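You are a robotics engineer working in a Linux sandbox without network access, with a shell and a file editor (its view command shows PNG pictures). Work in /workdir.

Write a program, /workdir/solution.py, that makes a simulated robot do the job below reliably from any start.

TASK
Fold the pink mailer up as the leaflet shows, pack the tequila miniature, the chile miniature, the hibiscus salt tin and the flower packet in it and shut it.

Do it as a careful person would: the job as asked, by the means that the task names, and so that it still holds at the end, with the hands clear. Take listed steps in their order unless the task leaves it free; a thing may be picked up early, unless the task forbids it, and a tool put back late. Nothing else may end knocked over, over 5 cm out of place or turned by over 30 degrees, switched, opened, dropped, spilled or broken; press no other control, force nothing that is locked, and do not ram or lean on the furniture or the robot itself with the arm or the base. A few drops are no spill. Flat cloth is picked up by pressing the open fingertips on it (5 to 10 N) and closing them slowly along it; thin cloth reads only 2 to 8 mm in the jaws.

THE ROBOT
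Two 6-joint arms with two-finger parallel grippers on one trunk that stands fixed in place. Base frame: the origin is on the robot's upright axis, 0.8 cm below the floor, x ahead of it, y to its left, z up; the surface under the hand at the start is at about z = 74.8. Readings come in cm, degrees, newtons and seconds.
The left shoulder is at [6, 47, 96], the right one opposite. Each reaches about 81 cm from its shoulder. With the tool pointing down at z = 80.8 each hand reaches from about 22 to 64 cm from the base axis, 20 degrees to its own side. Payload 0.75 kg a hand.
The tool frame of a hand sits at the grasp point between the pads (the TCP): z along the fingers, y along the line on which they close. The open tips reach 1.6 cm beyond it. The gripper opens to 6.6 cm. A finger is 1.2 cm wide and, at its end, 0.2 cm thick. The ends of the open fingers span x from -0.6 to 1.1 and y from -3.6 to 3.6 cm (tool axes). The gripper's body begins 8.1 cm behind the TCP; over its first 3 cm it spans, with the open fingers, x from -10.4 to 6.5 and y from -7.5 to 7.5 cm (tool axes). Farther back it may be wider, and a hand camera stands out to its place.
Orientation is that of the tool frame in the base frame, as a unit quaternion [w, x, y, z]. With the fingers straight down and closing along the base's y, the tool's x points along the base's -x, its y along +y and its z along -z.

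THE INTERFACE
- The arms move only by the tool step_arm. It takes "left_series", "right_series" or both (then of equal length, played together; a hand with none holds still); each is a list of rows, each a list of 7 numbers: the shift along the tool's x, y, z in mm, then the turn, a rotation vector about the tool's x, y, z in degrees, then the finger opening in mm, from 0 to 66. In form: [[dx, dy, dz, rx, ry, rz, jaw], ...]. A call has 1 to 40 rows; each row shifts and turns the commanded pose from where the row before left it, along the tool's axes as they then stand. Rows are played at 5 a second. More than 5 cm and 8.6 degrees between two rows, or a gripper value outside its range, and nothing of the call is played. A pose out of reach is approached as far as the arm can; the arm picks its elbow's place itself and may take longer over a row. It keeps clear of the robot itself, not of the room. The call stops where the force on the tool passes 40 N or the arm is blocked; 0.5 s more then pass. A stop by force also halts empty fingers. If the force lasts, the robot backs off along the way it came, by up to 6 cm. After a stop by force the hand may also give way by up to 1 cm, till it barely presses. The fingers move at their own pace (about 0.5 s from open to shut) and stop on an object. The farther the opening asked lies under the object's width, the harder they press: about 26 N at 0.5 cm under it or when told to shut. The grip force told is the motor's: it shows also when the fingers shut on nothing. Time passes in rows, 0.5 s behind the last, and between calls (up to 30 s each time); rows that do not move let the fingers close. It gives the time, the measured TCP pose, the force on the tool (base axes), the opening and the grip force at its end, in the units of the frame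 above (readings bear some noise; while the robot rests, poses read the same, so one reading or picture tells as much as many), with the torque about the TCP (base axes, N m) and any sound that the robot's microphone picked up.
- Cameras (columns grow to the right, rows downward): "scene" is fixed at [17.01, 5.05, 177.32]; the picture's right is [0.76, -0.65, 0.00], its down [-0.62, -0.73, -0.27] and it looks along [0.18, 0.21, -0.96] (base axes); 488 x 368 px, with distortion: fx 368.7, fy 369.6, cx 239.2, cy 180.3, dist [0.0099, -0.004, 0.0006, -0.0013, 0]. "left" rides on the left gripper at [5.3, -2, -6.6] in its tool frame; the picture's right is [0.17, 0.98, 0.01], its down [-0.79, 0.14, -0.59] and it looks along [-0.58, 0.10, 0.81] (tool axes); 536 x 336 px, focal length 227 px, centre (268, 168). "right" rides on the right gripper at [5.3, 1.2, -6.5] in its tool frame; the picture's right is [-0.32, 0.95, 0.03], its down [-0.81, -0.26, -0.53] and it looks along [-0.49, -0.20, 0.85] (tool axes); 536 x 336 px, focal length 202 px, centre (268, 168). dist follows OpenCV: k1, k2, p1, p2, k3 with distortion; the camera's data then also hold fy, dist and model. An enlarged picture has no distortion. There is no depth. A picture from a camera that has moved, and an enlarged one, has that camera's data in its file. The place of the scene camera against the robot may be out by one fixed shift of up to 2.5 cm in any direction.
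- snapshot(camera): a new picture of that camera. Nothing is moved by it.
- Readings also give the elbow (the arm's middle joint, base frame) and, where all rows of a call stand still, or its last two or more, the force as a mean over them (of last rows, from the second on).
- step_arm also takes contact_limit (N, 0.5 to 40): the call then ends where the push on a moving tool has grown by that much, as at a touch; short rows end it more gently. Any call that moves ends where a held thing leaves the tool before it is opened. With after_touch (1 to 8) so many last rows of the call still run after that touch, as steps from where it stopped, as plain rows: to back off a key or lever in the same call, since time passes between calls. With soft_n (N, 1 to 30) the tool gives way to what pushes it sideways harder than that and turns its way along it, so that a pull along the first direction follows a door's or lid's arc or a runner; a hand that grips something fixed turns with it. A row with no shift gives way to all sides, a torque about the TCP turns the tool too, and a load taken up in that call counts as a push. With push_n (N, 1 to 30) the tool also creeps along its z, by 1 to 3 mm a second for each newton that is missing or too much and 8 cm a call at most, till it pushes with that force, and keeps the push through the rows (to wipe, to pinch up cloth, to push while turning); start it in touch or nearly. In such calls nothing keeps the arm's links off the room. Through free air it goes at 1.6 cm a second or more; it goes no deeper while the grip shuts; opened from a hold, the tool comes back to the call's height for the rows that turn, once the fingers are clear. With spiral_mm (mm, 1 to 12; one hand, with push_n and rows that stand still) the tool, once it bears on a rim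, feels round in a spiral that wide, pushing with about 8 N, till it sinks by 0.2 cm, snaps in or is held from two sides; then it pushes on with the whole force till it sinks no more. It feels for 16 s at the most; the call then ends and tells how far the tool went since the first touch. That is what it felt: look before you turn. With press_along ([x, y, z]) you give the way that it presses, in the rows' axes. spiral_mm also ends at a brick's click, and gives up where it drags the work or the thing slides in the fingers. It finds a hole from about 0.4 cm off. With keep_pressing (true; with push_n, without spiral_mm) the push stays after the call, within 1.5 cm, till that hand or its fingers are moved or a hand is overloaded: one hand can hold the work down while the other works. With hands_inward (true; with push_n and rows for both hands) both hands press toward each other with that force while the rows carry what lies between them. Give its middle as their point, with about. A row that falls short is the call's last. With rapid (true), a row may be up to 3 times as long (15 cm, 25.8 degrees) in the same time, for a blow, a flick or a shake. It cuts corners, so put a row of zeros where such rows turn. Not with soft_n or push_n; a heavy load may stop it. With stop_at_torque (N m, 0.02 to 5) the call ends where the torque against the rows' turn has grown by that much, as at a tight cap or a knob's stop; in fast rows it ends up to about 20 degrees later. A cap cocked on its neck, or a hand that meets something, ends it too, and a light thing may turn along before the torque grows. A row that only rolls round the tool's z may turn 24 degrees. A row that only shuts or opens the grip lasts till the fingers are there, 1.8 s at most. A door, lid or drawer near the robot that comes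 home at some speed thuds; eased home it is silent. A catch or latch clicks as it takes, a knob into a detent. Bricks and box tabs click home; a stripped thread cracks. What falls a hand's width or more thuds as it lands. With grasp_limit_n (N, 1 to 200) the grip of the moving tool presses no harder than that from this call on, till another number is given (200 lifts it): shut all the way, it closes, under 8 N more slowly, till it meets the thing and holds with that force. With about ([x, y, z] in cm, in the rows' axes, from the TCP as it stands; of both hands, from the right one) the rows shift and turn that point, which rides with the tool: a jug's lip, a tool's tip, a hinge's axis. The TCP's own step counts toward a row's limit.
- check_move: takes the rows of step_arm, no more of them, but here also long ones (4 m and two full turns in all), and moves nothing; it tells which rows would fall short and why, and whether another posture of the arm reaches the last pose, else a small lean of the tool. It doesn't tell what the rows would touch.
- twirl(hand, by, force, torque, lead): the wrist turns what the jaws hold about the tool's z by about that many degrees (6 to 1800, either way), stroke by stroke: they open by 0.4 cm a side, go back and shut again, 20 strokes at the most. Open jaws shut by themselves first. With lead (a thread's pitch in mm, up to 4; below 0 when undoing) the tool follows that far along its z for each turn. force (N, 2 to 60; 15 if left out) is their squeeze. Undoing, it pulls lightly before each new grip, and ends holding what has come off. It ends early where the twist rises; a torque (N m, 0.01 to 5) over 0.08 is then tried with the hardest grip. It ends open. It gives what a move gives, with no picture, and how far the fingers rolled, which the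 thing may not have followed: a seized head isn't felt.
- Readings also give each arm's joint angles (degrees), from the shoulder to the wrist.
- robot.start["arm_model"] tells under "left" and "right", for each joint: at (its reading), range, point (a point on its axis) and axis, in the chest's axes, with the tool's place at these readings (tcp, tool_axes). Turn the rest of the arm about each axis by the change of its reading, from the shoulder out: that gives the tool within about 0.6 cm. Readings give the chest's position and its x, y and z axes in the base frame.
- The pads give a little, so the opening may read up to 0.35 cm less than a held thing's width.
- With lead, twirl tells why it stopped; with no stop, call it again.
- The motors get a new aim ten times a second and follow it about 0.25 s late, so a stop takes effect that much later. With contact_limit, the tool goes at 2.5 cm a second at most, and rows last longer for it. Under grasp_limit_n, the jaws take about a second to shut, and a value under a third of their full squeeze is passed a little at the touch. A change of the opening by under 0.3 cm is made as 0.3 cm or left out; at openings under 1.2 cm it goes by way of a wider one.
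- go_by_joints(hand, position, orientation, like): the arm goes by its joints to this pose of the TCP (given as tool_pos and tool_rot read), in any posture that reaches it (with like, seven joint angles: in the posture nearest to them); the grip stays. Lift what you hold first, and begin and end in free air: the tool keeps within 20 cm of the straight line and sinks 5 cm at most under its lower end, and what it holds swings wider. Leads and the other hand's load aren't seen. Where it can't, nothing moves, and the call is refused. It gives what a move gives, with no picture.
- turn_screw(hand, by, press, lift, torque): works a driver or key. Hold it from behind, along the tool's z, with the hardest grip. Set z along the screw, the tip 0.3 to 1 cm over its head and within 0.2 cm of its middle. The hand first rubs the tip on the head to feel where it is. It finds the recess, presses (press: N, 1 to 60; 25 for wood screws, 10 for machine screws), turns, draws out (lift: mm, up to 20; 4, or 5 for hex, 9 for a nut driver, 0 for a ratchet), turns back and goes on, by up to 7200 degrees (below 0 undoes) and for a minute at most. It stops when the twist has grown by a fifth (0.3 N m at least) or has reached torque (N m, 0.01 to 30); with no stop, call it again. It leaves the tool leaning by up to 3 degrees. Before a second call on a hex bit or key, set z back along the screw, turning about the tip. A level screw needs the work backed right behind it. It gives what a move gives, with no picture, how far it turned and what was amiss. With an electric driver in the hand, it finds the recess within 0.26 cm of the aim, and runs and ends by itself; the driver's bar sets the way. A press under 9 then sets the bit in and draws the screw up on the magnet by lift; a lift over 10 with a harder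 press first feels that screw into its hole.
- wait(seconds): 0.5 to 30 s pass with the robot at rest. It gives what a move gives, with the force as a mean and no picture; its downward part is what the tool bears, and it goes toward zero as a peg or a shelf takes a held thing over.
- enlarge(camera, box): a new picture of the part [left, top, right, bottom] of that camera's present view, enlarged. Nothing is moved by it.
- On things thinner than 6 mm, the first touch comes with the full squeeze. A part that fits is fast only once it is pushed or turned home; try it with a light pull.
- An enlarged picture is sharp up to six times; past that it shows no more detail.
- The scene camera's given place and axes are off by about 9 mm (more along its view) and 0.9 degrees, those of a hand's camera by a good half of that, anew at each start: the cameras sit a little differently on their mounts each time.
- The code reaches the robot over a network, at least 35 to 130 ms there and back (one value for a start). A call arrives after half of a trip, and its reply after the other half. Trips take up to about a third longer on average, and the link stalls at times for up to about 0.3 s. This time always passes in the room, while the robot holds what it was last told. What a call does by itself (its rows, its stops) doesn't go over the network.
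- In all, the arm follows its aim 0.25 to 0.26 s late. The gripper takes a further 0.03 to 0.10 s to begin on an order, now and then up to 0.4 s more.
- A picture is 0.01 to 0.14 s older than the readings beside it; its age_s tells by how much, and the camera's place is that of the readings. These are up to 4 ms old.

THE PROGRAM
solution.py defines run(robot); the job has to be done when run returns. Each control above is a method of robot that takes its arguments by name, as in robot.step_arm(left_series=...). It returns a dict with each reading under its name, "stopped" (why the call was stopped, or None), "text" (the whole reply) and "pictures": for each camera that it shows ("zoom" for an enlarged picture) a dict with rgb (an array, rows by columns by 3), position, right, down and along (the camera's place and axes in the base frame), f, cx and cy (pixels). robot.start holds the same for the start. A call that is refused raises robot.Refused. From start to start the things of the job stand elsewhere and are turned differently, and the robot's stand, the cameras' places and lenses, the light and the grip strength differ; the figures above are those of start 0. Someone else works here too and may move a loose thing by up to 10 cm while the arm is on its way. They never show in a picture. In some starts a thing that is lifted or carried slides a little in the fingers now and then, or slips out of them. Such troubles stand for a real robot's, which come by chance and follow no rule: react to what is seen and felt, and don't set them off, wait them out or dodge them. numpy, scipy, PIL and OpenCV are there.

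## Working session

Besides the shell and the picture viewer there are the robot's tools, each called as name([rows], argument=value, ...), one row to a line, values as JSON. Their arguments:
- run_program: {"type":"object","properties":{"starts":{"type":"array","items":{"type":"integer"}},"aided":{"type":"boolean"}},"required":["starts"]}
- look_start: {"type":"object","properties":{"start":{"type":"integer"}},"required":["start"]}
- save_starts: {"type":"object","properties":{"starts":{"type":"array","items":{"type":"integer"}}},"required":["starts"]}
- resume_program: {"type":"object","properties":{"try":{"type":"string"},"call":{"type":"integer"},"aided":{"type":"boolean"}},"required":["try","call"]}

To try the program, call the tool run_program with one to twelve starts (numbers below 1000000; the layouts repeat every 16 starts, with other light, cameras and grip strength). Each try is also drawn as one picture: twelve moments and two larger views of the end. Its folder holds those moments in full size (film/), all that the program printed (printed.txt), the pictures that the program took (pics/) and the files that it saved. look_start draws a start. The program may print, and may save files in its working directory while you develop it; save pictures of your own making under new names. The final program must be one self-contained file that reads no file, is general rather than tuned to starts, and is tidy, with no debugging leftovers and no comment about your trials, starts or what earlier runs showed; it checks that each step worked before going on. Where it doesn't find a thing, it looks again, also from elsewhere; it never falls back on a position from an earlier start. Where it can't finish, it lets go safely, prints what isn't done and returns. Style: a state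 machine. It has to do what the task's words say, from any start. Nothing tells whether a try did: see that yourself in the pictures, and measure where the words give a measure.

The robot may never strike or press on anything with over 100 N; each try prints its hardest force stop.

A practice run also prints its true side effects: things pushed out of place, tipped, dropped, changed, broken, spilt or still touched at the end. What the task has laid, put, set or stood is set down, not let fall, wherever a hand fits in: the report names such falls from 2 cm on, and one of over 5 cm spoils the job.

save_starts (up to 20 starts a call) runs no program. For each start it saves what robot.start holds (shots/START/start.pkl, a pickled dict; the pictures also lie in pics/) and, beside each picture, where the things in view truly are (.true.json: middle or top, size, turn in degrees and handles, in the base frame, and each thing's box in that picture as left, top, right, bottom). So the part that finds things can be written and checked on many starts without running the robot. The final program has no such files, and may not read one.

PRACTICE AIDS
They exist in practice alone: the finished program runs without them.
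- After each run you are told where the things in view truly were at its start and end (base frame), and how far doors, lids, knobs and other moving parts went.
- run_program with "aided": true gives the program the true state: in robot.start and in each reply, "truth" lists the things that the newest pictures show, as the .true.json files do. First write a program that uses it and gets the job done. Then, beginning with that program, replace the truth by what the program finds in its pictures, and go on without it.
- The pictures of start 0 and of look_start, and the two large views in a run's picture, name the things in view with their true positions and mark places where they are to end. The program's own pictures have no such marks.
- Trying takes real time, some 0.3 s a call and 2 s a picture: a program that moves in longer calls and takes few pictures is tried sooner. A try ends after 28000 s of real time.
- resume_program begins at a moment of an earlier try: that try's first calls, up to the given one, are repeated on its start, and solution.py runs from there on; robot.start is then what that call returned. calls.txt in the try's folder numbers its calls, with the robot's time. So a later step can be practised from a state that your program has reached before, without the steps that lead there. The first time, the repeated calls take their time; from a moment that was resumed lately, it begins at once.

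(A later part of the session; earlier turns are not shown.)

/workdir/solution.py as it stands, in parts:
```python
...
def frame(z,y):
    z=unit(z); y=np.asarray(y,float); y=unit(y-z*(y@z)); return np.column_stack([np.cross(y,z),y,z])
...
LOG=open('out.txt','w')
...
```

```bash
mkdir -p /workdir/src; cd /workdir; cat > src/10_geometry.py <<'EOF'
import math

import cv2
import numpy as np
from scipy.optimize import least_squares
from scipy.spatial.transform import Rotation

# ---------------------------------------------------------------- geometry (cm, degrees)

HANDS = ('left', 'right')
X, Y, Z = np.eye(3)
inv = np.linalg.inv
norm = np.linalg.norm


class Trouble(Exception):
    """A step could not be carried out."""


def vec(*v):
    return np.array(v, float)


def unit(v):
    return np.asarray(v, float) / norm(v)


def sin(deg):
    return np.sin(np.radians(deg))


def cos(deg):
    return np.cos(np.radians(deg))


def heading(v):
    return math.degrees(math.atan2(v[1], v[0]))


def wrap(deg, period=360):
    return (deg + period / 2) % period - period / 2


def rot(turn):
    """Rotation matrix of a rotation vector."""
    return cv2.Rodrigues(np.radians(np.asarray(turn, float)))[0]


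def turn_of(R):
    return np.degrees(Rotation.from_matrix(R).as_rotvec())


def pose(p=(0, 0, 0), R=np.eye(3)):
    T = np.eye(4)
    T[:3, :3], T[:3, 3] = R, p
    return T


def flat_pose(x, y, z, yaw):
    return pose((x, y, z), rot(Z * yaw))


def twist(x):
    return pose(x[:3], rot(x[3:6]))


def untwist(T):
    return np.r_[T[:3, 3], turn_of(T[:3, :3])]


def apply(T, points):
    return np.asarray(points, float) @ T[:3, :3].T + T[:3, 3]


def shifted(T, by):
    return pose(T[:3, 3] + by, T[:3, :3])


def between(A, B, step, turn):
    """Poses after A up to B, at most step cm and turn degrees apart."""
    d, w = B[:3, 3] - A[:3, 3], turn_of(A[:3, :3].T @ B[:3, :3])
    n = max(1, math.ceil(norm(d) / step), math.ceil(norm(w) / turn))
    return [pose(A[:3, 3] + d * t, A[:3, :3] @ rot(w * t)) for t in np.arange(1, n + 1) / n]


def orthonormal(M):
    u, _, v = np.linalg.svd(M)
    return u @ v


class Chain:
    """Kinematics of one arm, from its six joints to the point between the fingertips."""

    USED = [0, 1, 3, 4, 5, 6]
    TIP = pose((0.25, 0, 1.6))

    def __init__(self, model, chest):
        self.at = np.array(model['at'])[self.USED]
        self.low, self.high = (np.array(model['range'])[self.USED] + [3, -3]).T
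        self.points = np.array(model['point'])[self.USED] + chest
        self.axes = np.array([unit(a) for a in np.array(model['axis'])[self.USED]])
        self.end = pose(model['tcp'] + chest, orthonormal(np.array(model['tool_axes']).T)) @ self.TIP

    def links(self, q):
        R, p, axes, points = np.eye(3), np.zeros(3), [], []
        for axis, point, angle in zip(self.axes, self.points, q - self.at):
            axes.append(R @ axis)
            points.append(R @ point + p)
            R = R @ rot(axis * angle)
            p = points[-1] - R @ point
        return pose(p, R) @ self.end, np.array(axes), np.array(points)

    def fk(self, q):
        return self.links(q)[0]

    def ik(self, T, q):
        """Joint angles near q that reach T, and what they miss it by."""
        for _ in range(30):
            F, axes, points = self.links(q)
            miss = np.r_[T[:3, 3] - F[:3, 3], 20 * cv2.Rodrigues(T[:3, :3] @ F[:3, :3].T)[0][:, 0]]
            if norm(miss) < 0.005:
                break
            J = np.vstack([np.cross(axes, F[:3, 3] - points).T, 20 * axes.T])
            step = np.degrees(J.T @ np.linalg.solve(J @ J.T + 0.2 * np.eye(6), miss))
            q = np.clip(q + step * min(1, 25 / abs(step).max()), self.low, self.high)
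        return q, norm(miss)
EOF
cat > src/20_arms.py <<'EOF'


# ---------------------------------------------------------------- the arms

DOWN = np.diag([-1.0, 1.0, -1.0])
REST = {'left': vec(8, -15, 105, 0, 88, 0), 'right': vec(52, -15, 100, 0, 88, 0)}


class Arm:
    """One arm: its calibration, what it was last told and where it is."""

    def __init__(self, hand, start):
        self.hand = hand
        self.side = -1 if hand == 'left' else 1
        self.chain = Chain(start['arm_model'][hand], np.array(start['chest position']))
        self.shoulder = self.chain.points[1]
        self.offset = np.zeros(6)                             # true joint angles less read ones
        self.mount_error = np.zeros(6)
        self.play = vec(0.25, 0.62, 0.42, 0.22, 0.15, 0.3)    # how far friction holds a joint back
        self.bias = vec(0, -0.3, 0.05, 0.1, -0.1, -0.05)      # how far it sags
        self.lead = np.zeros(6)                               # share of the play taken up, -1 to 1
        self.jaw = 6.6
        self.read(start)
        self.mount = inv(self.chain.fk(self.q)) @ camera_pose(start['pictures'][hand])
        self.resync()

    def read(self, reply):
        w, x, y, z = reply[self.hand + '_tool_rot']
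        self.reading = pose(reply[self.hand + '_tool_pos'], Rotation.from_quat([x, y, z, w]).as_matrix())
        self.q = self.chain.ik(self.reading @ Chain.TIP, np.array(reply[self.hand + '_joint angles'])[Chain.USED])[0]
        self.opening = reply[self.hand + '_opening']
        self.force = np.array(reply[self.hand + '_contact_force'])

    def resync(self):
        self.told, self.goal, self.lead = self.reading, self.q + self.offset, np.zeros(6)

    @property
    def tip(self):
        return self.chain.fk(self.q + self.offset)

    @property
    def aim(self):
        return self.chain.fk(self.goal)

    def camera(self, picture, q=None):
        q = self.q if q is None else q
        return self.chain.fk(q + self.offset) @ inv(self.chain.fk(q)) @ camera_pose(picture) @ twist(self.mount_error)

    def softness(self, q):
        """How many cm the tip gives upward under one newton."""
        F, axes, points = self.chain.links(q)
        lever = np.cross(axes, F[:3, 3] - points)[:, 2] / 100
        return 100 * float(lever ** 2 @ (1 / vec(100, 385, 330, 30, 60, 15)))

    def solve(self, T, near=None):
        """Joint angles for T with the wrist bent the usual way, or None."""
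        bearing = -self.side * -heading(T[:3, 3] - 21 * T[:3, 2] - self.shoulder)
        q = vec(bearing, 20, 90, 0, 60, 0) if near is None else near
        if near is None:
            F = self.chain.fk(q)
            q[5] = np.clip(self.side * heading(F[:3, :3].T @ T[:3, 0]), -160, 160)
        q, miss = self.chain.ik(T, q)
        return q if miss < 0.05 else None

    def line(self, poses, jaw=None, step=1.0, turn=6.0, after=None):
        """Rows (joint angles, opening) that take the tip straight from pose to pose."""
        q, opening = after[-1] if after else (self.goal, self.jaw)
        rows, at = list(after or []), self.chain.fk(q)
        for T in poses:
            for S in between(at, T, step, turn):
                q, miss = self.chain.ik(S, q)
                if miss > 0.3:
                    raise Trouble('the %s hand cannot reach %s' % (self.hand, np.round(S[:3, 3], 1)))
                rows.append((q, opening if jaw is None else jaw))
            at = T
        return rows

    def swing(self, q, jaw=None, after=None):
        """Rows that take the joints evenly to q."""
        q0, opening = after[-1] if after else (self.goal, self.jaw)
        marks = [self.chain.fk(q0 + (q - q0) * t) for t in np.linspace(0, 1, 9)]
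        steps = np.array([untwist(inv(a) @ b) for a, b in zip(marks, marks[1:])])
        n = max(1, math.ceil(8 * max(norm(steps[:, :3], axis=1).max() / 3, norm(steps[:, 3:], axis=1).max() / 7.5)))
        return list(after or []) + [(q0 + (q - q0) * t, opening if jaw is None else jaw) for t in np.arange(1, n + 1) / n]

    def targets(self, rows):
        """The poses to ask for so that friction and sag leave the joints on the rows."""
        out = []
        for q, jaw in rows:
            self.lead = np.clip(self.lead + 5 * (q - self.goal) / self.play, -1, 1)
            self.goal, self.jaw = q, jaw
            out.append((self.chain.fk(q - self.offset + self.bias + self.lead * self.play) @ inv(Chain.TIP), jaw))
        return out


class Body:
    """Both arms and the link to the robot."""

    def __init__(self, robot):
        self.robot = robot
        self.left, self.right = self.arms = [Arm(hand, robot.start) for hand in HANDS]
        self.heard = ''

    def take(self, reply):
        for arm in self.arms:
            arm.read(reply)
        self.heard += reply['text']

    def play(self, plan, **options):
        """Play {arm: rows} together."""
        count = max(len(rows) for rows in plan.values())
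        targets = {arm: arm.targets(rows + rows[-1:] * (count - len(rows))) for arm, rows in plan.items()}
        series = {arm: [] for arm in plan}
        for i in range(count):
            parts = max(len(between(arm.told, targets[arm][i][0], 4.8, 8.4)) for arm in plan)
            for arm in plan:
                T, jaw = targets[arm][i]
                for left in range(parts, 0, -1):
                    step = untwist(inv(arm.told) @ T) / left
                    arm.told = arm.told @ twist(step)
                    series[arm].append([float(v) for v in (*step[:3] * 10, *step[3:], min(66, max(0, jaw * 10)))])
        for first in range(0, len(next(iter(series.values()))), 40):
            reply = self.robot.step_arm(**{arm.hand + '_series': rows[first:first + 40] for arm, rows in series.items()}, **options)
            self.take(reply)
            if reply['stopped']:
                for arm in plan:
                    arm.resync()
                raise Trouble(reply['stopped'])

    def move(self, arm, *poses, jaw=None, step=1.0, turn=6.0, **options):
        self.play({arm: arm.line(poses, jaw, step, turn)}, **options)

    def grip(self, arm, jaw, **options):
        self.play({arm: [(arm.goal, jaw)] * 2}, **options)

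    def settle(self, *arms):
        """In free air: learn the joints' sag from what they still miss, and make it good."""
        for _ in range(3):
            off = [arm for arm in arms if norm(arm.tip[:3, 3] - arm.aim[:3, 3]) > 0.15]
            if not off:
                break
            for arm in off:
                miss = np.clip(arm.goal - arm.offset - arm.q, -1, 1)
                arm.bias = np.clip(arm.bias + 0.5 * miss * abs(arm.lead), -2, 2)
                arm.lead = np.clip(arm.lead + 5 * miss / arm.play, -1, 1)
            self.play({arm: [(arm.goal, arm.jaw)] for arm in off})

    def rest(self, *arms):
        self.play({arm: arm.swing(REST[arm.hand]) for arm in arms or self.arms})

    def picture(self, camera):
        return self.robot.snapshot(camera=camera)['pictures'][camera]
EOF
cat > src/30_blank.py <<'EOF'


# ---------------------------------------------------------------- the flat blank
# Mailer frame: origin on the middle of the floor's upper face, x to the right wall, y to the lid, z up.

HALF_OUTLINE = [
    (0, -10.97), (0.55, -11.12), (0.97, -11.55), (1.12, -12.08), (9.6, -12.08), (9.6, -11.9), (12.58, -11.72),
    (15.1, -10.3), (15.1, -6.7), (14.72, -6.3), (14.72, -6.1), (16.15, -6.1), (16.15, -5.68), (22.7, -5.37),
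    (22.7, -4.32), (23, -4.08), (23, -2.2), (22.7, -1.95), (22.7, 1.95), (23, 2.2), (23, 4.08), (22.7, 4.32),
    (22.7, 5.37), (16.15, 5.68), (16.15, 6.1), (14.72, 6.1), (14.72, 6.3), (15.1, 6.7), (15.1, 10.3),
    (12.58, 11.72), (9.6, 11.9), (9.6, 12.18), (8.85, 12.18), (8.85, 12.45), (9.65, 12.58), (10.3, 12.87),
    (11.38, 13.63), (12.3, 14.62), (13.22, 15.92), (14.02, 17.27), (14.02, 21.15), (8.85, 23.05), (8.85, 23.7),
    (8.33, 23.7), (8.33, 27), (8.15, 27.9), (7.6, 28.6), (7.1, 28.95), (6.2, 29.2)]
OUTLINE = np.array(HALF_OUTLINE + [(-x, y) for x, y in HALF_OUTLINE[:0:-1]])
SLOTS = [vec(x, y) + [(-0.23, -1.25), (-0.23, 1.25), (0.23, 1.25), (0.23, -1.25)]
         for x in (-9.27, 9.27) for y in (-3.13, 3.13)]
CARD = 0.3


def rim(loops, step=0.5):
    """Points along closed polygons, with their outward normals."""
    points, normals = [], []
    for loop in loops:
        for a, b in zip(loop, np.roll(loop, -1, 0)):
            length = norm(b - a)
            if length > 0.55:
                n = max(1, int(length / step))
                points += [(*(a + (b - a) * t), 0) for t in (np.arange(n) + 0.5) / n]
                normals += [((b - a)[1] / length, (a - b)[0] / length, 0)] * n
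    return np.array(points), np.array(normals)


RIM, RIM_NORMALS = rim([OUTLINE] + SLOTS)


def camera_pose(picture):
    return pose(picture['position'], orthonormal(np.column_stack([picture[k] for k in ('right', 'down', 'along')])))


def pixels(picture, points):
    """Array coordinates (column, row) of points given in the camera's frame."""
    depth = np.maximum(points[..., 2], 1e-2)
    x, y = points[..., 0] / depth, points[..., 1] / depth
    if 'dist' in picture:
        k1, k2, p1, p2, k3 = picture['dist']
        x, y = np.clip(x, -3, 3), np.clip(y, -3, 3)
        r = np.minimum(x * x + y * y, 2)
        k = 1 + r * (k1 + r * (k2 + r * k3))
        x, y = x * k + 2 * p1 * x * y + p2 * (r + 2 * x * x), y * k + p1 * (r + 2 * y * y) + 2 * p2 * x * y
    return np.stack([picture['cx'] - 0.5 + picture['f'] * x, picture['cy'] - 0.5 + picture.get('fy', picture['f']) * y], -1)


def sample(image, at):
    at = np.clip(at, -1e4, 1e4).astype(np.float32)
    return cv2.remap(image, at[..., 0], at[..., 1], cv2.INTER_LINEAR)


def smooth(picture, sigma=0.7):
    return cv2.GaussianBlur(picture['rgb'].astype(np.float32), (0, 0), sigma)


def search_blank(picture, camera, level, near=None):
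    """Rough pose of the flat blank: its outline matched against the picture laid flat on the table."""
    image = smooth(picture, 1.2)
    redness = (image[..., 0] - image[..., 1]) / (image[..., 0] + image[..., 1] + 10)
    evidence = ((redness > 0.11) & (image[..., 0] > 75)).astype(np.float32) - ((redness < 0.02) & (image[..., 1] > 35))
    centre, reach, yaws = vec(40, 15), 60, np.arange(0, 360, 4)
    if near is not None:
        centre, reach, yaws = near[:2, 3], 32 + 14, heading(near[:3, 0]) + np.arange(-24, 25, 3)
    ticks = np.arange(-reach, reach + 1.0)
    grid = np.stack([*np.meshgrid(ticks + centre[0], ticks + centre[1]), np.full((len(ticks),) * 2, level)], -1)
    plan = sample(evidence, pixels(picture, apply(inv(camera), grid)))
    best = (-np.inf, None)
    for yaw in yaws:
        shape = np.zeros((65, 65), np.float32)
        cv2.fillPoly(shape, [np.round((OUTLINE @ rot(Z * yaw)[:2, :2].T + 32) * 16).astype(np.int32)], 1, shift=4)
        shape = 2 * shape - cv2.dilate(shape, np.ones((9, 9)))
        _, score, _, at = cv2.minMaxLoc(cv2.matchTemplate(plan, shape, cv2.TM_CCORR))
        if score > best[0]:
            best = (score, flat_pose(*(centre + at + 32 - reach), level, yaw))
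    return best[1]


def fit_blank(picture, T, reaches=(20, 12, 7, 4, 3)):
    """Refine T, the flat blank's pose in the camera's frame, on its rim.

    Gives the pose, how many rim points agree with it, and the information matrix of the pose."""
    image = smooth(picture)
    red, green = image[..., 0] - image[..., 1], image[..., 1].copy()
    size = vec(*red.shape[::-1])
    for reach in reaches:
        at = pixels(picture, apply(T, RIM))
        along = pixels(picture, apply(T, RIM + 0.05 * np.cross(Z, RIM_NORMALS))) - at
        out = pixels(picture, apply(T, RIM + 0.05 * RIM_NORMALS)) - at
        normal = along[:, ::-1] * [1, -1] / (norm(along, axis=1)[:, None] + 1e-9)
        normal *= np.sign((normal * out).sum(1))[:, None]
        ticks = np.arange(-reach - 3, reach + 3.1, 0.5)
        probes = at[:, None] + ticks[None, :, None] * normal[:, None]
        r, g = sample(red, probes), sample(green, probes)
        ticks, drop = ticks[6:-6], np.maximum(r[:, 4:-8] - r[:, 8:-4], 0)
        inside = ((probes[:, 6:-6] > 4) & (probes[:, 6:-6] < size - 5)).all(-1)
        strength = drop * (r[:, 12:] < 8) * (r[:, :-12] > 20) * (g[:, 12:] > 30) * inside
        peak = np.argmax(strength * np.exp(-0.5 * (ticks / reach) ** 2), 1)
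        seen = (strength[np.arange(len(peak)), peak] > 10) & (apply(T, RIM)[:, 2] > 3)
        if seen.sum() < 25:
            return T, 0, np.zeros((6, 6))
        window = np.clip(peak[:, None] + np.arange(-3, 4), 0, len(ticks) - 1)
        weight = np.take_along_axis(drop, window, 1) ** 2 + 1e-9
        found = (at + normal * ((weight * ticks[window]).sum(1) / weight.sum(1))[:, None])[seen]

        def misses(x):
            return np.r_[((pixels(picture, apply(T @ twist(x), RIM[seen])) - found) * normal[seen]).sum(1), 0.03 * x]

        fit = least_squares(misses, np.zeros(6), loss='cauchy', f_scale=max(0.5, reach / 6), max_nfev=15)
        T = T @ twist(fit.x)
    return T, int((abs(fit.fun[:-6]) < 0.5).sum()), fit.jac.T @ fit.jac


def viewpoints(arm, picture, blank, count):
    """Varied postures from which the hand's camera sees much of the blank's rim."""
    rng, options = np.random.default_rng(1), []
    rows, columns = picture['rgb'].shape[:2]
    for _ in range(1500):
        p = vec(rng.uniform(28, 44), rng.uniform(0, 32) if arm.side < 0 else rng.uniform(-14, 14), blank[2, 3] + rng.uniform(7, 20))
        R = rot(Z * heading(p - arm.shoulder)) @ rot(X * rng.uniform(-35, 35)) @ rot(Y * rng.uniform(-40, 15)) @ DOWN @ rot(Z * rng.uniform(-160, 160))
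        at = pixels(picture, apply(inv(pose(p, R) @ arm.mount) @ blank, RIM))
        if ((at > 10) & (at < [columns - 10, rows / 2])).all(1).sum() > 95:
            q = arm.solve(pose(p, R))
            if q is not None and q[4] > 20 and q[2] > 25 and abs(q[3]) < 65 and abs(q[5]) < 165:
                options.append(q)
                if len(options) == 80:
                    break
    if len(options) < count:
        raise Trouble('the %s hand cannot look at the mailer' % arm.hand)
    options = np.array(options)
    scaled = options / options.std(0)
    chosen = [int(np.argmin(options[:, 5]))]
    while len(chosen) < count:
        chosen.append(int(np.argmax(norm(scaled[:, None] - scaled[chosen], axis=2).min(1))))
    return sorted(options[chosen], key=lambda q: q[5])


def calibrate(arms, views, blank):
    """Joint offsets, camera mounts and the blank's pose from views (arm, q, picture, pose seen, information)."""
    floor = np.diag(vec(0.04, 0.04, 0.04, 0.05, 0.05, 0.05) ** 2)
    weights = [np.linalg.cholesky(inv(inv(info + 1e-6 * np.eye(6)) + floor)).T for *_, info in views]
    spread = np.r_[np.tile([1.5, 0.6, 0.6, 3.5, 1.5, 3.5, 0.4, 0.4, 0.6, 0.3, 0.3, 0.3], 2), 5, 5, 2, 10]

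    def misses(x):
        for arm, part in zip(arms, (x[:12], x[12:24])):
            arm.offset, arm.mount_error = part[:6].copy(), part[6:].copy()
        B = blank @ flat_pose(*x[24:])
        return np.concatenate([W @ untwist(inv(arm.camera(picture, q) @ seen) @ B)
                               for (arm, q, picture, seen, _), W in zip(views, weights)] + [x / spread])

    before = [arm.offset for arm in arms]
    start = np.concatenate([np.r_[arm.offset, arm.mount_error] for arm in arms] + [np.zeros(4)])
    fit = least_squares(misses, start, loss='soft_l1', f_scale=2, x_scale=spread, max_nfev=25)
    worst = abs(misses(fit.x)[:-28]).reshape(-1, 6).max(1)
    for arm, offset in zip(arms, before):
        arm.goal = arm.goal + arm.offset - offset
    return blank @ flat_pose(*fit.x[24:]), worst
EOF
cat > src/50_job.py <<'EOF'


# ---------------------------------------------------------------- the job

class Job(Body):
    """The state machine: each state does one step, checks it and names the next."""

    def survey(self):
        """Find the blank and use it to calibrate both arms and all three cameras."""
        self.rest()
        scene = self.picture('scene')
        camera = camera_pose(scene)
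        seen, agree, _ = fit_blank(scene, inv(camera) @ search_blank(scene, camera, 74.6))
        rough = camera @ seen
        self.box = flat_pose(*rough[:2, 3], 74.6, heading(rough[:3, 0]))
        note('scene', agree, untwist(self.box))
        views = []
        for arm in self.arms:
            lags = []
            for q in viewpoints(arm, self.robot.start['pictures'][arm.hand], self.box, 9):
                before = arm.goal
                self.play({arm: arm.swing(q) + [(q, arm.jaw)]})
                lags.append((np.sign(q - before) * (abs(q - before) > 2), arm.goal - arm.offset + arm.bias + arm.lead * arm.play - arm.q))
                picture = self.picture(arm.hand)
                camera = arm.camera(picture)
                fits = [fit_blank(picture, inv(camera) @ guess) for guess in (self.box, search_blank(picture, camera, self.box[2, 3], self.box))]
                T, agree, info = max(fits, key=lambda fit: fit[1])
                note(arm.hand, q, [f[1] for f in fits])
                if agree >= 60:
                    views.append((arm, arm.q, picture, T, info))
            for j in range(6):
                rows = np.array([(abs(way[j]), way[j], abs(way[j]) * lag[j]) for way, lag in lags] + [(1, 0, arm.bias[j]), (0, 2, 2 * arm.play[j])])
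                arm.bias[j], play = np.linalg.lstsq(rows[:, :2], rows[:, 2], rcond=None)[0]
                arm.play[j] = max(0.1, play)
            self.rest(arm)
            self.box, worst = calibrate(self.arms, views, self.box)
            note('cal', untwist(self.box), worst)
        for arm in self.arms:
            note(arm.hand, 'off', arm.offset, 'mount', arm.mount_error, 'bias', arm.bias, 'play', arm.play)
        self.scene_fix = self.box @ inv(rough)
        self.table = self.box[2, 3] - CARD
        return 'next'
EOF
cat > dev/hooks.py <<'EOF'

# ---- development only
import pickle, os, time, traceback, glob
np.set_printoptions(precision=2,suppress=True,linewidth=220)
_OUT=None; LOG=[]
def note(*a):
    global _OUT
    if _OUT is None: _OUT=open('out.txt','w')
    print(*[round(x,2) if isinstance(x,float) else x for x in a],file=_OUT,flush=True)
class Spy:
    def __init__(s,robot): s.r=robot; s.start=robot.start; s.Refused=robot.Refused; s.n=0; s.truth={}; s.fresh={}; s.clock=0; s.tag=''; s.job=None; s.eat(robot.start)
    def eat(s,r):
        s.clock=r.get('clock',s.clock); s.fresh={t['name'].replace('pink mailer ',''):t for t in r.get('truth') or []}; s.truth.update(s.fresh)
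    def __getattr__(s,name):
        def call(**k):
            s.n+=1; r=getattr(s.r,name)(**k); s.eat(r)
            for l in r['text'].split('\n'):
                if not l.startswith(('left','right','clock','chest','stops so')) and name not in('snapshot','enlarge') : note('   >>',s.n,l)
            for c,p in (r.get('pictures') or {}).items():
                j=s.job; cam=k.get('camera',c)
                LOG.append(dict(tag=f'{s.tag} #{s.n}',cam=cam,pic=p,truth=dict(s.fresh),box=getattr(j,'box',None),fix=getattr(j,'scene_fix',None),
                   arms={a.hand:dict(q=a.q+a.offset,tip=a.tip,opening=a.opening,camera=a.camera(p) if a.hand==cam else None) for a in j.arms}))
            return r
        return call
def short(n): return ''.join(w[0] for w in n.split()).upper() if n!='lid' else 'LID'
def angles(j): return ' '.join(f"{short(n)}={t['now']:.0f}" for n,t in sorted(j.robot.fresh.items()) if 'now' in t and abs(t['now'])>=1)
def state(j,tag=''):
    B=inv(j.box); t=j.robot.fresh.get('pink mailer')
    note(f'[{j.robot.n} {j.robot.clock:.0f}s] {tag}:',*[f"{a.hand[0]} {apply(B,a.tip[:3,3]).round(1)} e{(B[:3,:3]@(a.tip[:3,3]-a.aim[:3,3])).round(1)}" for a in j.arms if abs(a.goal-REST[a.hand]).max()>8],'|',angles(j),'|',*((t['centre'],t['yaw'],t['tilt']) if t else ()))
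def peek(j,tag,cams=('scene',),at=(0,3,4),half=25):
    old=j.robot.tag; j.robot.tag=tag; fresh={}
    for c in cams:
        if c=='scene':
            sc=j.robot.start['pictures']['scene']; C=inv(j.scene_fix@camera_pose(sc)); p=apply(C@j.box,at); u=pixels(sc,p); w=half*sc['f']/p[2]
            j.robot.enlarge(camera='scene',box=[int(v) for v in np.clip([u[0]-w,u[1]-w*.75,u[0]+w,u[1]+w*.75],0,[488,368,488,368])])
        else: j.robot.snapshot(camera=c)
        fresh.update(j.robot.fresh)
    j.robot.fresh=fresh; state(j,tag); j.robot.tag=old
def keep(j,name):
    d=dict(j.__dict__); r=d.pop('robot'); arms=[dict(a.__dict__,chain=None) for a in d.pop('arms')]; d.pop('left'); d.pop('right')
    pickle.dump((d,arms,r.start,name),open(f'ck_{r.n}.pkl','wb')); note(f'=== {name} at call {r.n}, {r.clock:.0f}s, cpu {time.process_time():.0f}')
def restore(robot,path):
    d,arms,start,name=pickle.load(open(path,'rb')); now=robot.start; robot.start=start; robot.n=int(path.split('_')[-1][:-4])
    j=Job(robot); j.__dict__.update(d)
    for a,s in zip(j.arms,arms): s.pop('chain'); a.__dict__.update(s)
    note('resumed',name,[ (a.reading[:3,3],now.get(a.hand+'_tool_pos')) for a in j.arms])
    return j,name
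def run(robot):
    robot=Spy(robot)
    try:
        j,name=restore(robot,RESUME) if RESUME else (Job(robot),'survey')
        robot.job=j; experiment(j,name)
    except Exception: note(traceback.format_exc())
    finally:
        for e in LOG: e['pic']=dict(e['pic'])
        pickle.dump(LOG,open('log.pkl','wb'))
EOF
cat > mk.sh <<'EOF'
#!/bin/bash
# mk.sh experiment.py [run call]
cd /workdir; { cat src/*.py dev/hooks.py dev/$1; if [ -n "$2" ]; then echo "RESUME='$(ls -d /workdir/runs/$2*)/ck_$3.pkl'"; else echo "RESUME=None"; fi; } > solution.py; python3 -m py_compile solution.py
EOF
cat > out.sh <<'EOF'
#!/bin/bash
cd /workdir; d=$(ls -d runs/* | tail -1); echo $d $(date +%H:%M); tail -n ${1:-200} $d/out.txt | cut -c1-260
EOF
chmod +x out.sh
cat > dev/x1.py <<'EOF'
def experiment(j,name):
    j.survey(); keep(j,'surveyed')
    for arm in j.arms:
        for R in (DOWN, rot(Z*90)@DOWN):
            p=apply(j.box,[arm.side*5,0,0]); R=rot(Z*heading(p-arm.shoulder))@rot(Y*-10)@R
            j.play({arm:arm.swing(arm.solve(pose(p+4*Z,R)),0)}); state(j,'above')
            j.move(arm,pose(p+1*Z,R)); state(j,'near'); j.settle(arm); state(j,'settled')
            for F in (2,5,10):
                j.move(arm,pose(p-arm.softness(arm.goal)*F*Z,R),step=.4); note(F,apply(inv(j.box),arm.tip[:3,3]),arm.force,arm.softness(arm.goal))
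            peek(j,'touch',[arm.hand])
            j.move(arm,pose(p+5*Z,R))
        j.rest(arm)
EOF
./mk.sh x1.py
```

```text
(no output)
```

run_program(starts=[6], aided=true)

```text
start 6: the program ran to its end; ended at 133 s after 76 calls; force stops 0; side effects: none; picture: runs/007_start6/film.png
truly, at the start (base frame, cm): pink mailer middle [33.6, 8.9, 74.7], turned -71.0 degrees; tequila miniature middle [23.4, -11.4, 75.5], turned 0.0 degrees; pink mailer inside top [34.0, 9.0, 74.9], turned -71.0 degrees; chile miniature middle [33.5, 52.6, 75.5], turned 29.0 degrees; hibiscus salt tin middle [56.0, 29.7, 75.4], turned 24.0 degrees; flower packet middle [50.0, -9.4, 75.5], turned -162.0 degrees; pink mailer right outer wall middle [37.9, -3.3, 74.7], turned to -0.0 degrees (shut 90.0, open 0.0); pink mailer right wall top middle [39.0, -6.5, 74.7], turned to 0.0 degrees (shut 90.0, open 0.0); pink mailer right front ear middle [29.3, -5.5, 74.7], turned to -0.0 degrees (shut 90.0, open 0.0); pink mailer right inner wall middle [40.1, -9.7, 74.7], turned to 0.0 degrees (shut 90.0, open 0.0); pink mailer right back ear middle [45.9, 0.3, 74.7], turned to 0.0 degrees (shut 90.0, open 0.0); pink mailer front wall middle [25.2, 5.9, 74.7], turned to 0.0 degrees (shut 90.0, open 0.0); pink mailer back wall middle [42.1, 11.8, 74.7], turned to -0.0 degrees (shut 90.0, open 0.0); pink mailer right lid wing middle [54.1, 4.4, 74.7], turned to 0.0 degrees (shut 90.0, open 0.0); pink mailer left inner wall middle [27.1, 27.4, 74.7], turned to 0.0 degrees (shut 90.0, open 0.0); pink mailer left back ear middle [37.9, 23.2, 74.7], turned to 0.0 degrees (shut 90.0, open 0.0)
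truly, at the end (base frame, cm): pink mailer middle [33.7, 8.9, 74.7], turned -71.0 degrees; tequila miniature middle [23.4, -11.4, 75.5], turned 0.0 degrees; pink mailer inside top [34.1, 9.0, 74.9], turned -71.0 degrees; chile miniature middle [33.5, 52.6, 75.5], turned 29.0 degrees; hibiscus salt tin middle [56.0, 29.7, 75.4], turned 24.0 degrees; flower packet middle [50.0, -9.4, 75.5], turned -162.0 degrees; pink mailer left inner wall middle [27.3, 27.4, 74.7], turned to -0.0 degrees (shut 90.0, open 0.0); pink mailer left wall top middle [28.4, 24.2, 74.7], turned to -0.0 degrees (shut 90.0, open 0.0); pink mailer left back ear middle [38.1, 23.2, 74.7], turned to 0.0 degrees (shut 90.0, open 0.0); pink mailer left lid wing middle [47.0, 25.1, 74.7], turned to 0.0 degrees (shut 90.0, open 0.0); pink mailer left outer wall middle [29.5, 21.0, 74.7], turned to 0.0 degrees (shut 90.0, open 0.0); pink mailer right front ear middle [29.4, -5.5, 74.7], turned to 0.0 degrees (shut 90.0, open 0.0); pink mailer right inner wall middle [40.2, -9.7, 74.7], turned to 0.0 degrees (shut 90.0, open 0.0); pink mailer right wall top middle [39.1, -6.5, 74.7], turned to 0.0 degrees (shut 90.0, open 0.0); pink mailer right outer wall middle [38.0, -3.3, 74.7], turned to 0.0 degrees (shut 90.0, open 0.0); pink mailer left front ear middle [21.4, 17.4, 74.7], turned to 0.0 degrees (shut 90.0, open 0.0)
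truly, parts that move: pink mailer right outer wall turns from 90 (shut) to 0 (open) degrees: -0 at the start, -0 to -0 on the way, 0 at the end; pink mailer right wall top turns from 90 (shut) to 0 (open) degrees: 0 at the start, 0 to 0 on the way, 0 at the end; pink mailer right front ear turns from 90 (shut) to 0 (open) degrees: -0 at the start, -0 to -0 on the way, 0 at the end; pink mailer right inner wall turns from 90 (shut) to 0 (open) degrees: 0 at the start, 0 to 0 on the way, 0 at the end; pink mailer right back ear turns from 90 (shut) to 0 (open) degrees: 0 at the start, 0 to 0 on the way, 0 at the end; pink mailer front wall turns from 90 (shut) to 0 (open) degrees: 0 at the start, 0 to 0 on the way, 0 at the end; pink mailer back wall turns from 90 (shut) to 0 (open) degrees: -0 at the start, -0 to -0 on the way, -0 at the end; pink mailer right lid wing turns from 90 (shut) to 0 (open) degrees: 0 at the start, 0 to 0 on the way, 0 at the end
```

```bash
cd /workdir; ./out.sh
```

```text
runs/007_start6 01:23
scene 282 [ 33.76   8.3   74.6    0.     0.   -71.91]
left [  30.04    6.05  118.27   23.24   41.12 -162.39] [133, 131]
left [  36.63   39.54   69.4    13.3    85.07 -158.03] [103, 103]
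left [  64.74    9.55  106.42  -19.6    67.45 -104.81] [120, 120]
left [ 67.33  -3.74 132.2  -59.66  45.46  58.99] [128, 128]
left [ 63.11  61.56  35.98 -31.36  90.95  65.26] [139, 142]
left [18.39 16.06 98.68 18.16 71.54 75.59] [106, 109]
left [48.84 30.77 89.74 31.93 43.93 94.76] [119, 119]
left [ 21.65  -5.7  121.63  17.51  39.89 109.22] [116, 116]
left [ 63.17  18.8   95.12 -26.66  83.54 140.2 ] [116, 119]
cal [ 34.13   9.64  74.97   0.     0.   -69.5 ] [1.13 1.04 1.09 1.41 1.42 2.69 3.29 1.74 1.22]
right [  49.6    26.38   94.33   36.63   52.28 -162.51] [84, 84]
right [  42.34   49.08   54.92   29.89   97.19 -151.26] [74, 73]
right [  72.41   36.71   77.52  -29.92   51.86 -134.23] [89, 89]
right [58.91 35.13 71.8  29.07 48.19 79.63] [152, 150]
right [ 40.37   8.61 108.53  28.06  29.63  85.49] [110, 109]
right [ 69.17  54.61  35.93 -30.44  89.    89.98] [115, 115]
right [ 67.31   7.43 118.05 -33.83  36.94 107.18] [93, 37]
right [ 28.17  26.54  81.21  35.48  72.81 127.65] [98, 97]
right [ 77.55  34.98  85.68 -54.61  42.12 136.17] [106, 106]
cal [ 33.35   9.04  74.92   0.     0.   -70.64] [1.42 1.08 1.1  1.54 1.4  2.53 3.29 1.95 1.07 0.51 0.36 1.82 0.71 1.05 0.86 0.88 2.07 1.2 ]
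left off [ 1.33  0.33 -0.35 -3.94  1.03 -1.34] mount [ 0.01  0.3   0.09 -0.22 -0.24 -0.15] bias [-0.03 -0.4   0.11  0.44 -0.11 -0.29] play [0.28 0.51 0.4  0.21 0.1  0.34]
right off [ 0.13 -0.29  0.13  0.26  0.35 -1.14] mount [ 0.46 -0.04  0.69 -0.   -0.16 -0.17] bias [ 0.01 -0.14 -0.02  0.04 -0.04 -0.04] play [0.14 0.69 0.49 0.1  0.23 0.27]
=== surveyed at call 40, 79s, cpu 4
[41 84s] above: l [-5.1  0.   4.4] e[-0.1  0.   0.4] |  | [33.6, 8.9, 74.7] -71.0 0
[42 86s] near: l [-5.1 -0.   0.9] e[-0.1 -0.  -0.1] |  | [33.6, 8.9, 74.7] -71.0 0
[42 86s] settled: l [-5.1 -0.   0.9] e[-0.1 -0.  -0.1] |  | [33.6, 8.9, 74.7] -71.0 0
2 [-5.13  0.01  0.03] [-2.4  2.   8.6] 0.06
5 [-5.12  0.01  0.03] [-4.6  4.6 13.7] 0.06
10 [-4.83  0.11  0.01] [-3.   3.  15.6] 0.06
[46 88s] touch: l [-4.8  0.1  0. ] e[0.2 0.1 0.6] |  | [33.8, 8.6, 74.7] -71.0 0
[48 94s] above: l [-5.1  0.3  4. ] e[-0.1  0.3 -0. ] |  | [33.7, 8.7, 74.7] -71.0 0
[49 95s] near: l [-5.1  0.4  0.9] e[-0.1  0.4 -0.1] |  | [33.7, 8.7, 74.7] -71.0 0
[52 98s] settled: l [-5.1  0.   1. ] e[-0.1  0.  -0. ] |  | [33.7, 8.7, 74.7] -71.0 0
2 [-4.87  0.17 -0.02] [ 0.9 -1.2  2.6] 0.06
5 [-4.88  0.17 -0.07] [-0.8 -0.7  4.2] 0.06
10 [-4.85  0.2  -0.08] [-1.   0.8  8.9] 0.06
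[56 100s] touch: l [-4.8  0.2 -0.1] e[0.2 0.2 0.6] |  | [33.8, 8.6, 74.7] -71.0 0
[59 110s] above: r [5.  0.3 4.1] e[0.  0.3 0.1] |  | [33.7, 8.7, 74.7] -71.0 0
[60 111s] near: r [5.1 0.3 1.1] e[0.1 0.3 0.1] |  | [33.7, 8.7, 74.7] -71.0 0
[62 113s] settled: r [ 5. -0.  1.] e[ 0. -0. -0.] |  | [33.7, 8.7, 74.7] -71.0 0
2 [4.77 0.26 0.23] [-1.6 -3.8  3.8] 0.12
5 [4.72 0.33 0.2 ] [-3.3 -4.8 11.6] 0.12
10 [4.62 0.42 0.2 ] [ -6.4 -10.2  12.6] 0.12
[66 116s] touch: r [4.6 0.4 0.2] e[-0.4  0.4  1.4] |  | [33.8, 8.9, 74.7] -71.0 0
[68 122s] above: r [ 5.1 -0.1  4. ] e[ 0.1 -0.1  0. ] |  | [33.7, 8.8, 74.7] -71.0 0
[69 123s] near: r [ 5.  -0.   1.2] e[ 0.  -0.   0.2] |  | [33.7, 8.8, 74.7] -71.0 0
[70 124s] settled: r [ 5.  -0.   1.1] e[-0.  -0.   0.1] |  | [33.7, 8.8, 74.7] -71.0 0
2 [4.7  0.29 0.09] [2.1 2.4 4.1] 0.12
5 [4.68 0.32 0.08] [-2.3 -3.4  9.1] 0.12
10 [4.59 0.46 0.07] [ -5.8 -11.3  11.2] 0.12
[74 127s] touch: r [4.6 0.5 0.1] e[-0.4  0.5  1.3] |  | [33.8, 9.0, 74.7] -71.0 0
```

```bash
cd /workdir; python3 - <<'EOF'
import re
s=open('src/20_arms.py').read()
a=s.index('    def softness'); b=s.index('    def solve')
s=s[:a]+'''    def strain(self, q):
        """How far beyond q the joints must be told to go for the tip to push with self.push."""
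        F, axes, points = self.chain.links(q)
        return np.degrees(np.cross(axes, F[:3, 3] - points) @ self.push / 100 / STIFFNESS)

'''+s[b:]
s=s.replace("self.bias + self.lead * self.play) @","self.bias + self.lead * self.play + self.strain(q)) @")
s=s.replace("        self.jaw = 6.6\n","        self.push = np.zeros(3)\n        self.jaw = 6.6\n")
s=s.replace("REST = {","STIFFNESS = vec(200, 385, 330, 40, 80, 15)    # N m per radian\nREST = {")
s=s.replace("""        self.told, self.goal, self.lead = self.reading, self.q + self.offset, np.zeros(6)""","""        self.told, self.goal = self.reading, self.q + self.offset
        self.lead, self.push = np.zeros(6), np.zeros(3)""")
open('src/20_arms.py','w').write(s)
h=open('dev/hooks.py').read()
h=h.replace("def keep(","""def ori(az,el,roll=0): return rot(Z*az)@rot(Y*(el-90))@DOWN@rot(Z*roll)
def at(j,p,R,off=(0,0,0)): return j.box@pose(p,R)@pose(-vec(*off))
def goto(j,arm,T,jaw=None,seed=None):
    q=arm.solve(T,seed); note('goto',arm.hand,q); j.play({arm:arm.swing(q,jaw)})
def hold(j,arm,p,R,F=12,jaw=4):
    goto(j,arm,at(j,vec(*p)+8*Z,R),jaw); j.move(arm,at(j,vec(*p)+.6*Z,R)); j.settle(arm); j.move(arm,at(j,p,R),step=.3); arm.push=-F*Z; j.move(arm,arm.aim); state(j,'hold')
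def unhold(j,arm,up=10):
    arm.push=0*Z; j.move(arm,shifted(arm.aim,up*Z))
def keep(""")
open('dev/hooks.py','w').write(h)
EOF
cat > dev/x2.py <<'EOF'
def experiment(j,name):
    L,Rr=j.arms
    hold(j,Rr,(4,0,0),ori(135,75,0))
    def trial(tag,edge,w,R,jaw,off,seed=None):
        e=vec(*edge,0)
        goto(j,L,at(j,e+[-1.2,0,5],R,off),jaw,seed); j.move(L,at(j,e+[-1.2,0,.3],R,off)); j.settle(L)
        j.move(L,at(j,e+[-1.2,0,-.3],R,off),step=.3); L.push=-3*Z
        for d in (-.5,0,.3,.6): j.move(L,at(j,e+[d,0,-.3],R,off),step=.2); state(j,f'{tag} push {d}'); note(apply(inv(j.box)@L.tip,off),L.force)
        peek(j,tag,['left'])
        L.push=0*Z
        for a in (4,8,15,25):
            j.move(L,at(j,e+[.6+w*(1-cos(a)),0,-.3+w*sin(a)],R,off),step=.2); state(j,f'{tag} lift {a}')
        peek(j,tag,['left'])
        j.move(L,at(j,e+[-2,0,2],R,off),at(j,e+[-2,0,7],R,off)); state(j,'released')
    trial('A',(-22.9,0),6,ori(90,90,0),0,(0,0,0))
    trial('B',(-22.9,0),6,ori(0,55,-90),0,(0,0,0))
    trial('C',(-22.9,0),6,ori(0,35,-90),6.6,(0,3.5,0),L.goal)
EOF
./mk.sh x2.py 007 40
```

```text
(no output)
```

resume_program(try="007_start6", call=40, aided=true)

```text
start 6: the program ran to its end; ended at 117 s after 27 calls; force stops 1, the hardest at 57 N; side effects: kit box is still touched; picture: runs/008_start6/film.png
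truly, at the start (base frame, cm): pink mailer middle [33.6, 8.9, 74.7], turned -71.0 degrees; tequila miniature middle [23.4, -11.4, 75.5], turned 0.0 degrees; pink mailer inside top [34.0, 9.0, 74.9], turned -71.0 degrees; chile miniature middle [33.5, 52.6, 75.5], turned 29.0 degrees; hibiscus salt tin middle [56.0, 29.7, 75.4], turned 24.0 degrees; flower packet middle [50.0, -9.4, 75.5], turned -162.0 degrees; pink mailer right outer wall middle [37.9, -3.3, 74.7], turned to -0.0 degrees (shut 90.0, open 0.0); pink mailer right wall top middle [39.0, -6.5, 74.7], turned to 0.0 degrees (shut 90.0, open 0.0); pink mailer right front ear middle [29.3, -5.5, 74.7], turned to -0.0 degrees (shut 90.0, open 0.0); pink mailer right inner wall middle [40.1, -9.7, 74.7], turned to 0.0 degrees (shut 90.0, open 0.0); pink mailer right back ear middle [45.9, 0.3, 74.7], turned to 0.0 degrees (shut 90.0, open 0.0); pink mailer front wall middle [25.2, 5.9, 74.7], turned to 0.0 degrees (shut 90.0, open 0.0); pink mailer back wall middle [42.1, 11.8, 74.7], turned to -0.0 degrees (shut 90.0, open 0.0); pink mailer right lid wing middle [54.1, 4.4, 74.7], turned to 0.0 degrees (shut 90.0, open 0.0); pink mailer left inner wall middle [27.1, 27.4, 74.7], turned to 0.0 degrees (shut 90.0, open 0.0); pink mailer left back ear middle [37.9, 23.2, 74.7], turned to 0.0 degrees (shut 90.0, open 0.0)
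truly, at the end (base frame, cm): pink mailer middle [33.6, 8.8, 74.7], turned -71.0 degrees; tequila miniature middle [23.4, -11.4, 75.5], turned 0.0 degrees; pink mailer inside top [34.0, 8.9, 74.9], turned -71.0 degrees; chile miniature middle [33.5, 52.6, 75.5], turned 29.0 degrees; hibiscus salt tin middle [56.0, 29.7, 75.4], turned 24.0 degrees; flower packet middle [50.0, -9.4, 75.5], turned -162.0 degrees; pink mailer left inner wall middle [27.2, 27.3, 74.9], turned to 1.2 degrees (shut 90.0, open 0.0); pink mailer left wall top middle [28.3, 24.2, 74.8], turned to 1.1 degrees (shut 90.0, open 0.0); pink mailer right outer wall middle [37.9, -3.4, 74.7], turned to 0.0 degrees (shut 90.0, open 0.0); pink mailer back wall middle [42.1, 11.8, 74.7], turned to -0.0 degrees (shut 90.0, open 0.0); pink mailer front wall middle [25.2, 5.9, 74.7], turned to 0.0 degrees (shut 90.0, open 0.0); pink mailer right back ear middle [46.0, 0.3, 74.7], turned to 0.0 degrees (shut 90.0, open 0.0); pink mailer left outer wall middle [29.4, 21.0, 74.8], turned to 0.3 degrees (shut 90.0, open 0.0); pink mailer right front ear middle [29.3, -5.5, 74.7], turned to 0.0 degrees (shut 90.0, open 0.0); pink mailer right wall top middle [39.0, -6.6, 74.7], turned to -0.0 degrees (shut 90.0, open 0.0); pink mailer left back ear middle [38.0, 23.2, 74.7], turned to 0.0 degrees (shut 90.0, open 0.0)
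truly, parts that move: pink mailer right outer wall turns from 90 (shut) to 0 (open) degrees: -0 at the start, -0 to -0 on the way, 0 at the end; pink mailer right wall top turns from 90 (shut) to 0 (open) degrees: 0 at the start, 0 to 0 on the way, -0 at the end; pink mailer right front ear turns from 90 (shut) to 0 (open) degrees: -0 at the start, -0 to -0 on the way, 0 at the end; pink mailer right inner wall turns from 90 (shut) to 0 (open) degrees: 0 at the start, 0 to 0 on the way, -0 at the end; pink mailer right back ear turns from 90 (shut) to 0 (open) degrees: 0 at the start, 0 to 0 on the way, 0 at the end; pink mailer front wall turns from 90 (shut) to 0 (open) degrees: 0 at the start, 0 to 0 on the way, 0 at the end; pink mailer back wall turns from 90 (shut) to 0 (open) degrees: -0 at the start, -0 to -0 on the way, -0 at the end; pink mailer right lid wing turns from 90 (shut) to 0 (open) degrees: 0 at the start, 0 to 0 on the way, 0 at the end
```

```bash
cd /workdir; ./out.sh; ./sheet.py last : 3 520
```

```text
runs/008_start6 01:26
resumed surveyed [(array([ 34.17,  42.88, 106.77]), [34.17, 42.87, 106.78]), (array([ 24.28, -23.47, 109.51]), [24.29, -23.46, 109.53])]
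goto right [60.95 45.7  61.5   1.04 57.87 -3.89]
[45 88s] hold: r [3.9 0.3 0.2] e[-0.1  0.3  0.2] |  | [33.6, 8.9, 74.7] -71.0 0
goto left [ 37.7    2.22 141.75   0.07  36.06  56.96]
[51 97s] A push -0.5: l [-23.5  -0.1  -0.3] e[-0.1 -0.1  0. ] r [3.9 0.3 0.2] e[-0.1  0.3  0.2] |  | [33.6, 8.9, 74.7] -71.0 0
[-23.49  -0.05  -0.27] [-2.8  3.6  3. ]
[52 98s] A push 0: l [-23.5  -0.   -0.3] e[-0.6 -0.  -0. ] r [3.9 0.3 0.2] e[-0.1  0.3  0.2] |  | [33.6, 8.9, 74.7] -71.0 0
[-23.48  -0.04  -0.35] [-7.3  9.  12.9]
[53 99s] A push 0.3: l [-23.5  -0.   -0.3] e[-0.9 -0.  -0. ] r [3.9 0.3 0.2] e[-0.1  0.3  0.2] |  | [33.6, 8.9, 74.7] -71.0 0
[-23.48  -0.04  -0.35] [-8.  12.1 17.2]
[54 100s] A push 0.6: l [-23.5  -0.   -0.3] e[-1.2 -0.  -0. ] r [3.9 0.3 0.2] e[-0.1  0.3  0.2] |  | [33.6, 8.9, 74.7] -71.0 0
[-23.48  -0.03  -0.34] [-9.2 15.5 21.6]
[55 100s] A: l [-23.5  -0.   -0.3] e[-1.2 -0.  -0. ] r [3.9 0.3 0.2] e[-0.1  0.3  0.2] |  | [33.6, 8.9, 74.7] -71.0 0
[56 102s] A lift 4: l [-22.6   0.2  -0. ] e[-0.3  0.2 -0.1] r [4.  0.3 0.2] e[-0.   0.3  0.2] |  | [33.6, 8.8, 74.7] -71.0 0
[57 103s] A lift 8: l [-22.6   0.2   0.4] e[-0.3  0.2 -0.2] r [4.  0.3 0.2] e[-0.   0.3  0.2] | LIW=1 LOW=1 LWT=1 | [33.6, 8.8, 74.7] -71.0 0
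[58 104s] A lift 15: l [-22.1   0.1   1.2] e[-0.   0.1 -0. ] r [4.  0.3 0.2] e[-0.   0.3  0.2] | LIW=1 LWT=1 | [33.6, 8.8, 74.7] -71.0 0
[59 106s] A lift 25: l [-21.8  -0.    2.3] e[-0.1 -0.   0. ] r [4.  0.3 0.2] e[-0.   0.3  0.2] | LIW=1 LWT=1 | [33.6, 8.8, 74.7] -71.0 0
[60 106s] A: l [-21.8  -0.    2.3] e[-0.1 -0.   0. ] r [4.  0.3 0.2] e[-0.   0.3  0.2] | LIW=1 LWT=1 | [33.6, 8.8, 74.7] -71.0 0
[61 109s] released: l [-25.   -0.    7.1] e[-0.1 -0.   0.1] r [4.  0.3 0.2] e[-0.   0.3  0.2] | LIW=1 LWT=1 | [33.6, 8.8, 74.7] -71.0 0
goto left [ 12.57   0.38 160.72  92.47  29.19 -55.62]
[66 116s] B push -0.5: l [-24.    0.1  -0.3] e[-0.6  0.1  0. ] r [4.  0.4 0.2] e[-0.   0.4  0.2] | LIW=1 LWT=1 | [33.6, 8.8, 74.7] -71.0 0
[-23.98   0.08  -0.27] [-12.2  18.3  25. ]
   >> 67 stopped in row 3 (left hand): the force on the tool passed its limit at 57 N (the readings are from after the stop); the commanded pose is now the measured one
Traceback (most recent call last):
  File "solution.py", line 544, in run
    robot.job=j; experiment(j,name)
                 ~~~~~~~~~~^^^^^^^^
  File "solution.py", line 564, in experiment
    trial('B',(-22.9,0),6,ori(0,55,-90),0,(0,0,0))
    ~~~~~^^^^^^^^^^^^^^^^^^^^^^^^^^^^^^^^^^^^^^^^^
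  File "solution.py", line 556, in trial
    for d in (-.5,0,.3,.6): j.move(L,at(j,e+[d,0,-.3],R,off),step=.2); state(j,f'{tag} push {d}'); note(apply(inv(j.box)@L.tip,off),L.force)
                            ~~~~~~^^^^^^^^^^^^^^^^^^^^^^^^^^^^^^^^^^^
  File "solution.py", line 259, in move
    self.play({arm: arm.line(poses, jaw, step, turn)}, **options)
    ~~~~~~~~~^^^^^^^^^^^^^^^^^^^^^^^^^^^^^^^^^^^^^^^^^^^^^^^^^^^^
  File "solution.py", line 256, in play
    raise Trouble(reply['stopped'])
<run_path>.Trouble: stopped in row 3 (left hand): the force on the tool passed its limit at 57 N (the readings are from after the stop); the commanded pose is now the measured one

/workdir/runs/008_start6 2
```

```bash
cd /workdir; cat > dev/x2.py <<'EOF'
def experiment(j,name):
    L,Rr=j.arms
    hold(j,Rr,(4,0,0),ori(135,75,0))
    def trial(tag,edge,w,R,jaw,off,seed=None,top=40):
        e=vec(*edge,0)
        goto(j,L,at(j,e+[-.3,0,5],R,off),jaw,seed); j.move(L,at(j,e+[-.3,0,.4],R,off)); j.settle(L)
        j.move(L,at(j,e+[-.3,0,-.3],R,off),step=.2); state(j,tag+' down')
        j.move(L,at(j,e+[0,0,-.2],R,off),step=.2); state(j,tag+' in')
        L.push=j.box[:3,:3]@vec(6,0,0); j.move(L,L.aim); note(L.force)
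        peek(j,tag,['left'])
        for a in (5,10,20,30,top):
            L.push=j.box[:3,:3]@vec(6*cos(a),0,-6*sin(a))
            j.move(L,at(j,e+[w*(1-cos(a)),0,-.2+w*sin(a)],R,off),step=.2); state(j,f'{tag} lift {a}')
        peek(j,tag,['left','scene'])
        L.push=0*Z
        j.move(L,at(j,e+[-2,0,4],R,off),at(j,e+[-2,0,7],R,off)); peek(j,'released',['left'])
    trial('B',(-22.7,0),6,ori(0,75,-90),0,(0,0,0))
    trial('W',(-14.02,19.2),5.2,ori(0,75,-90),0,(0,0,0))
    j.robot.wait(seconds=10); state(j,'later')
EOF
./mk.sh x2.py 007 40
```

```text
(no output)
```

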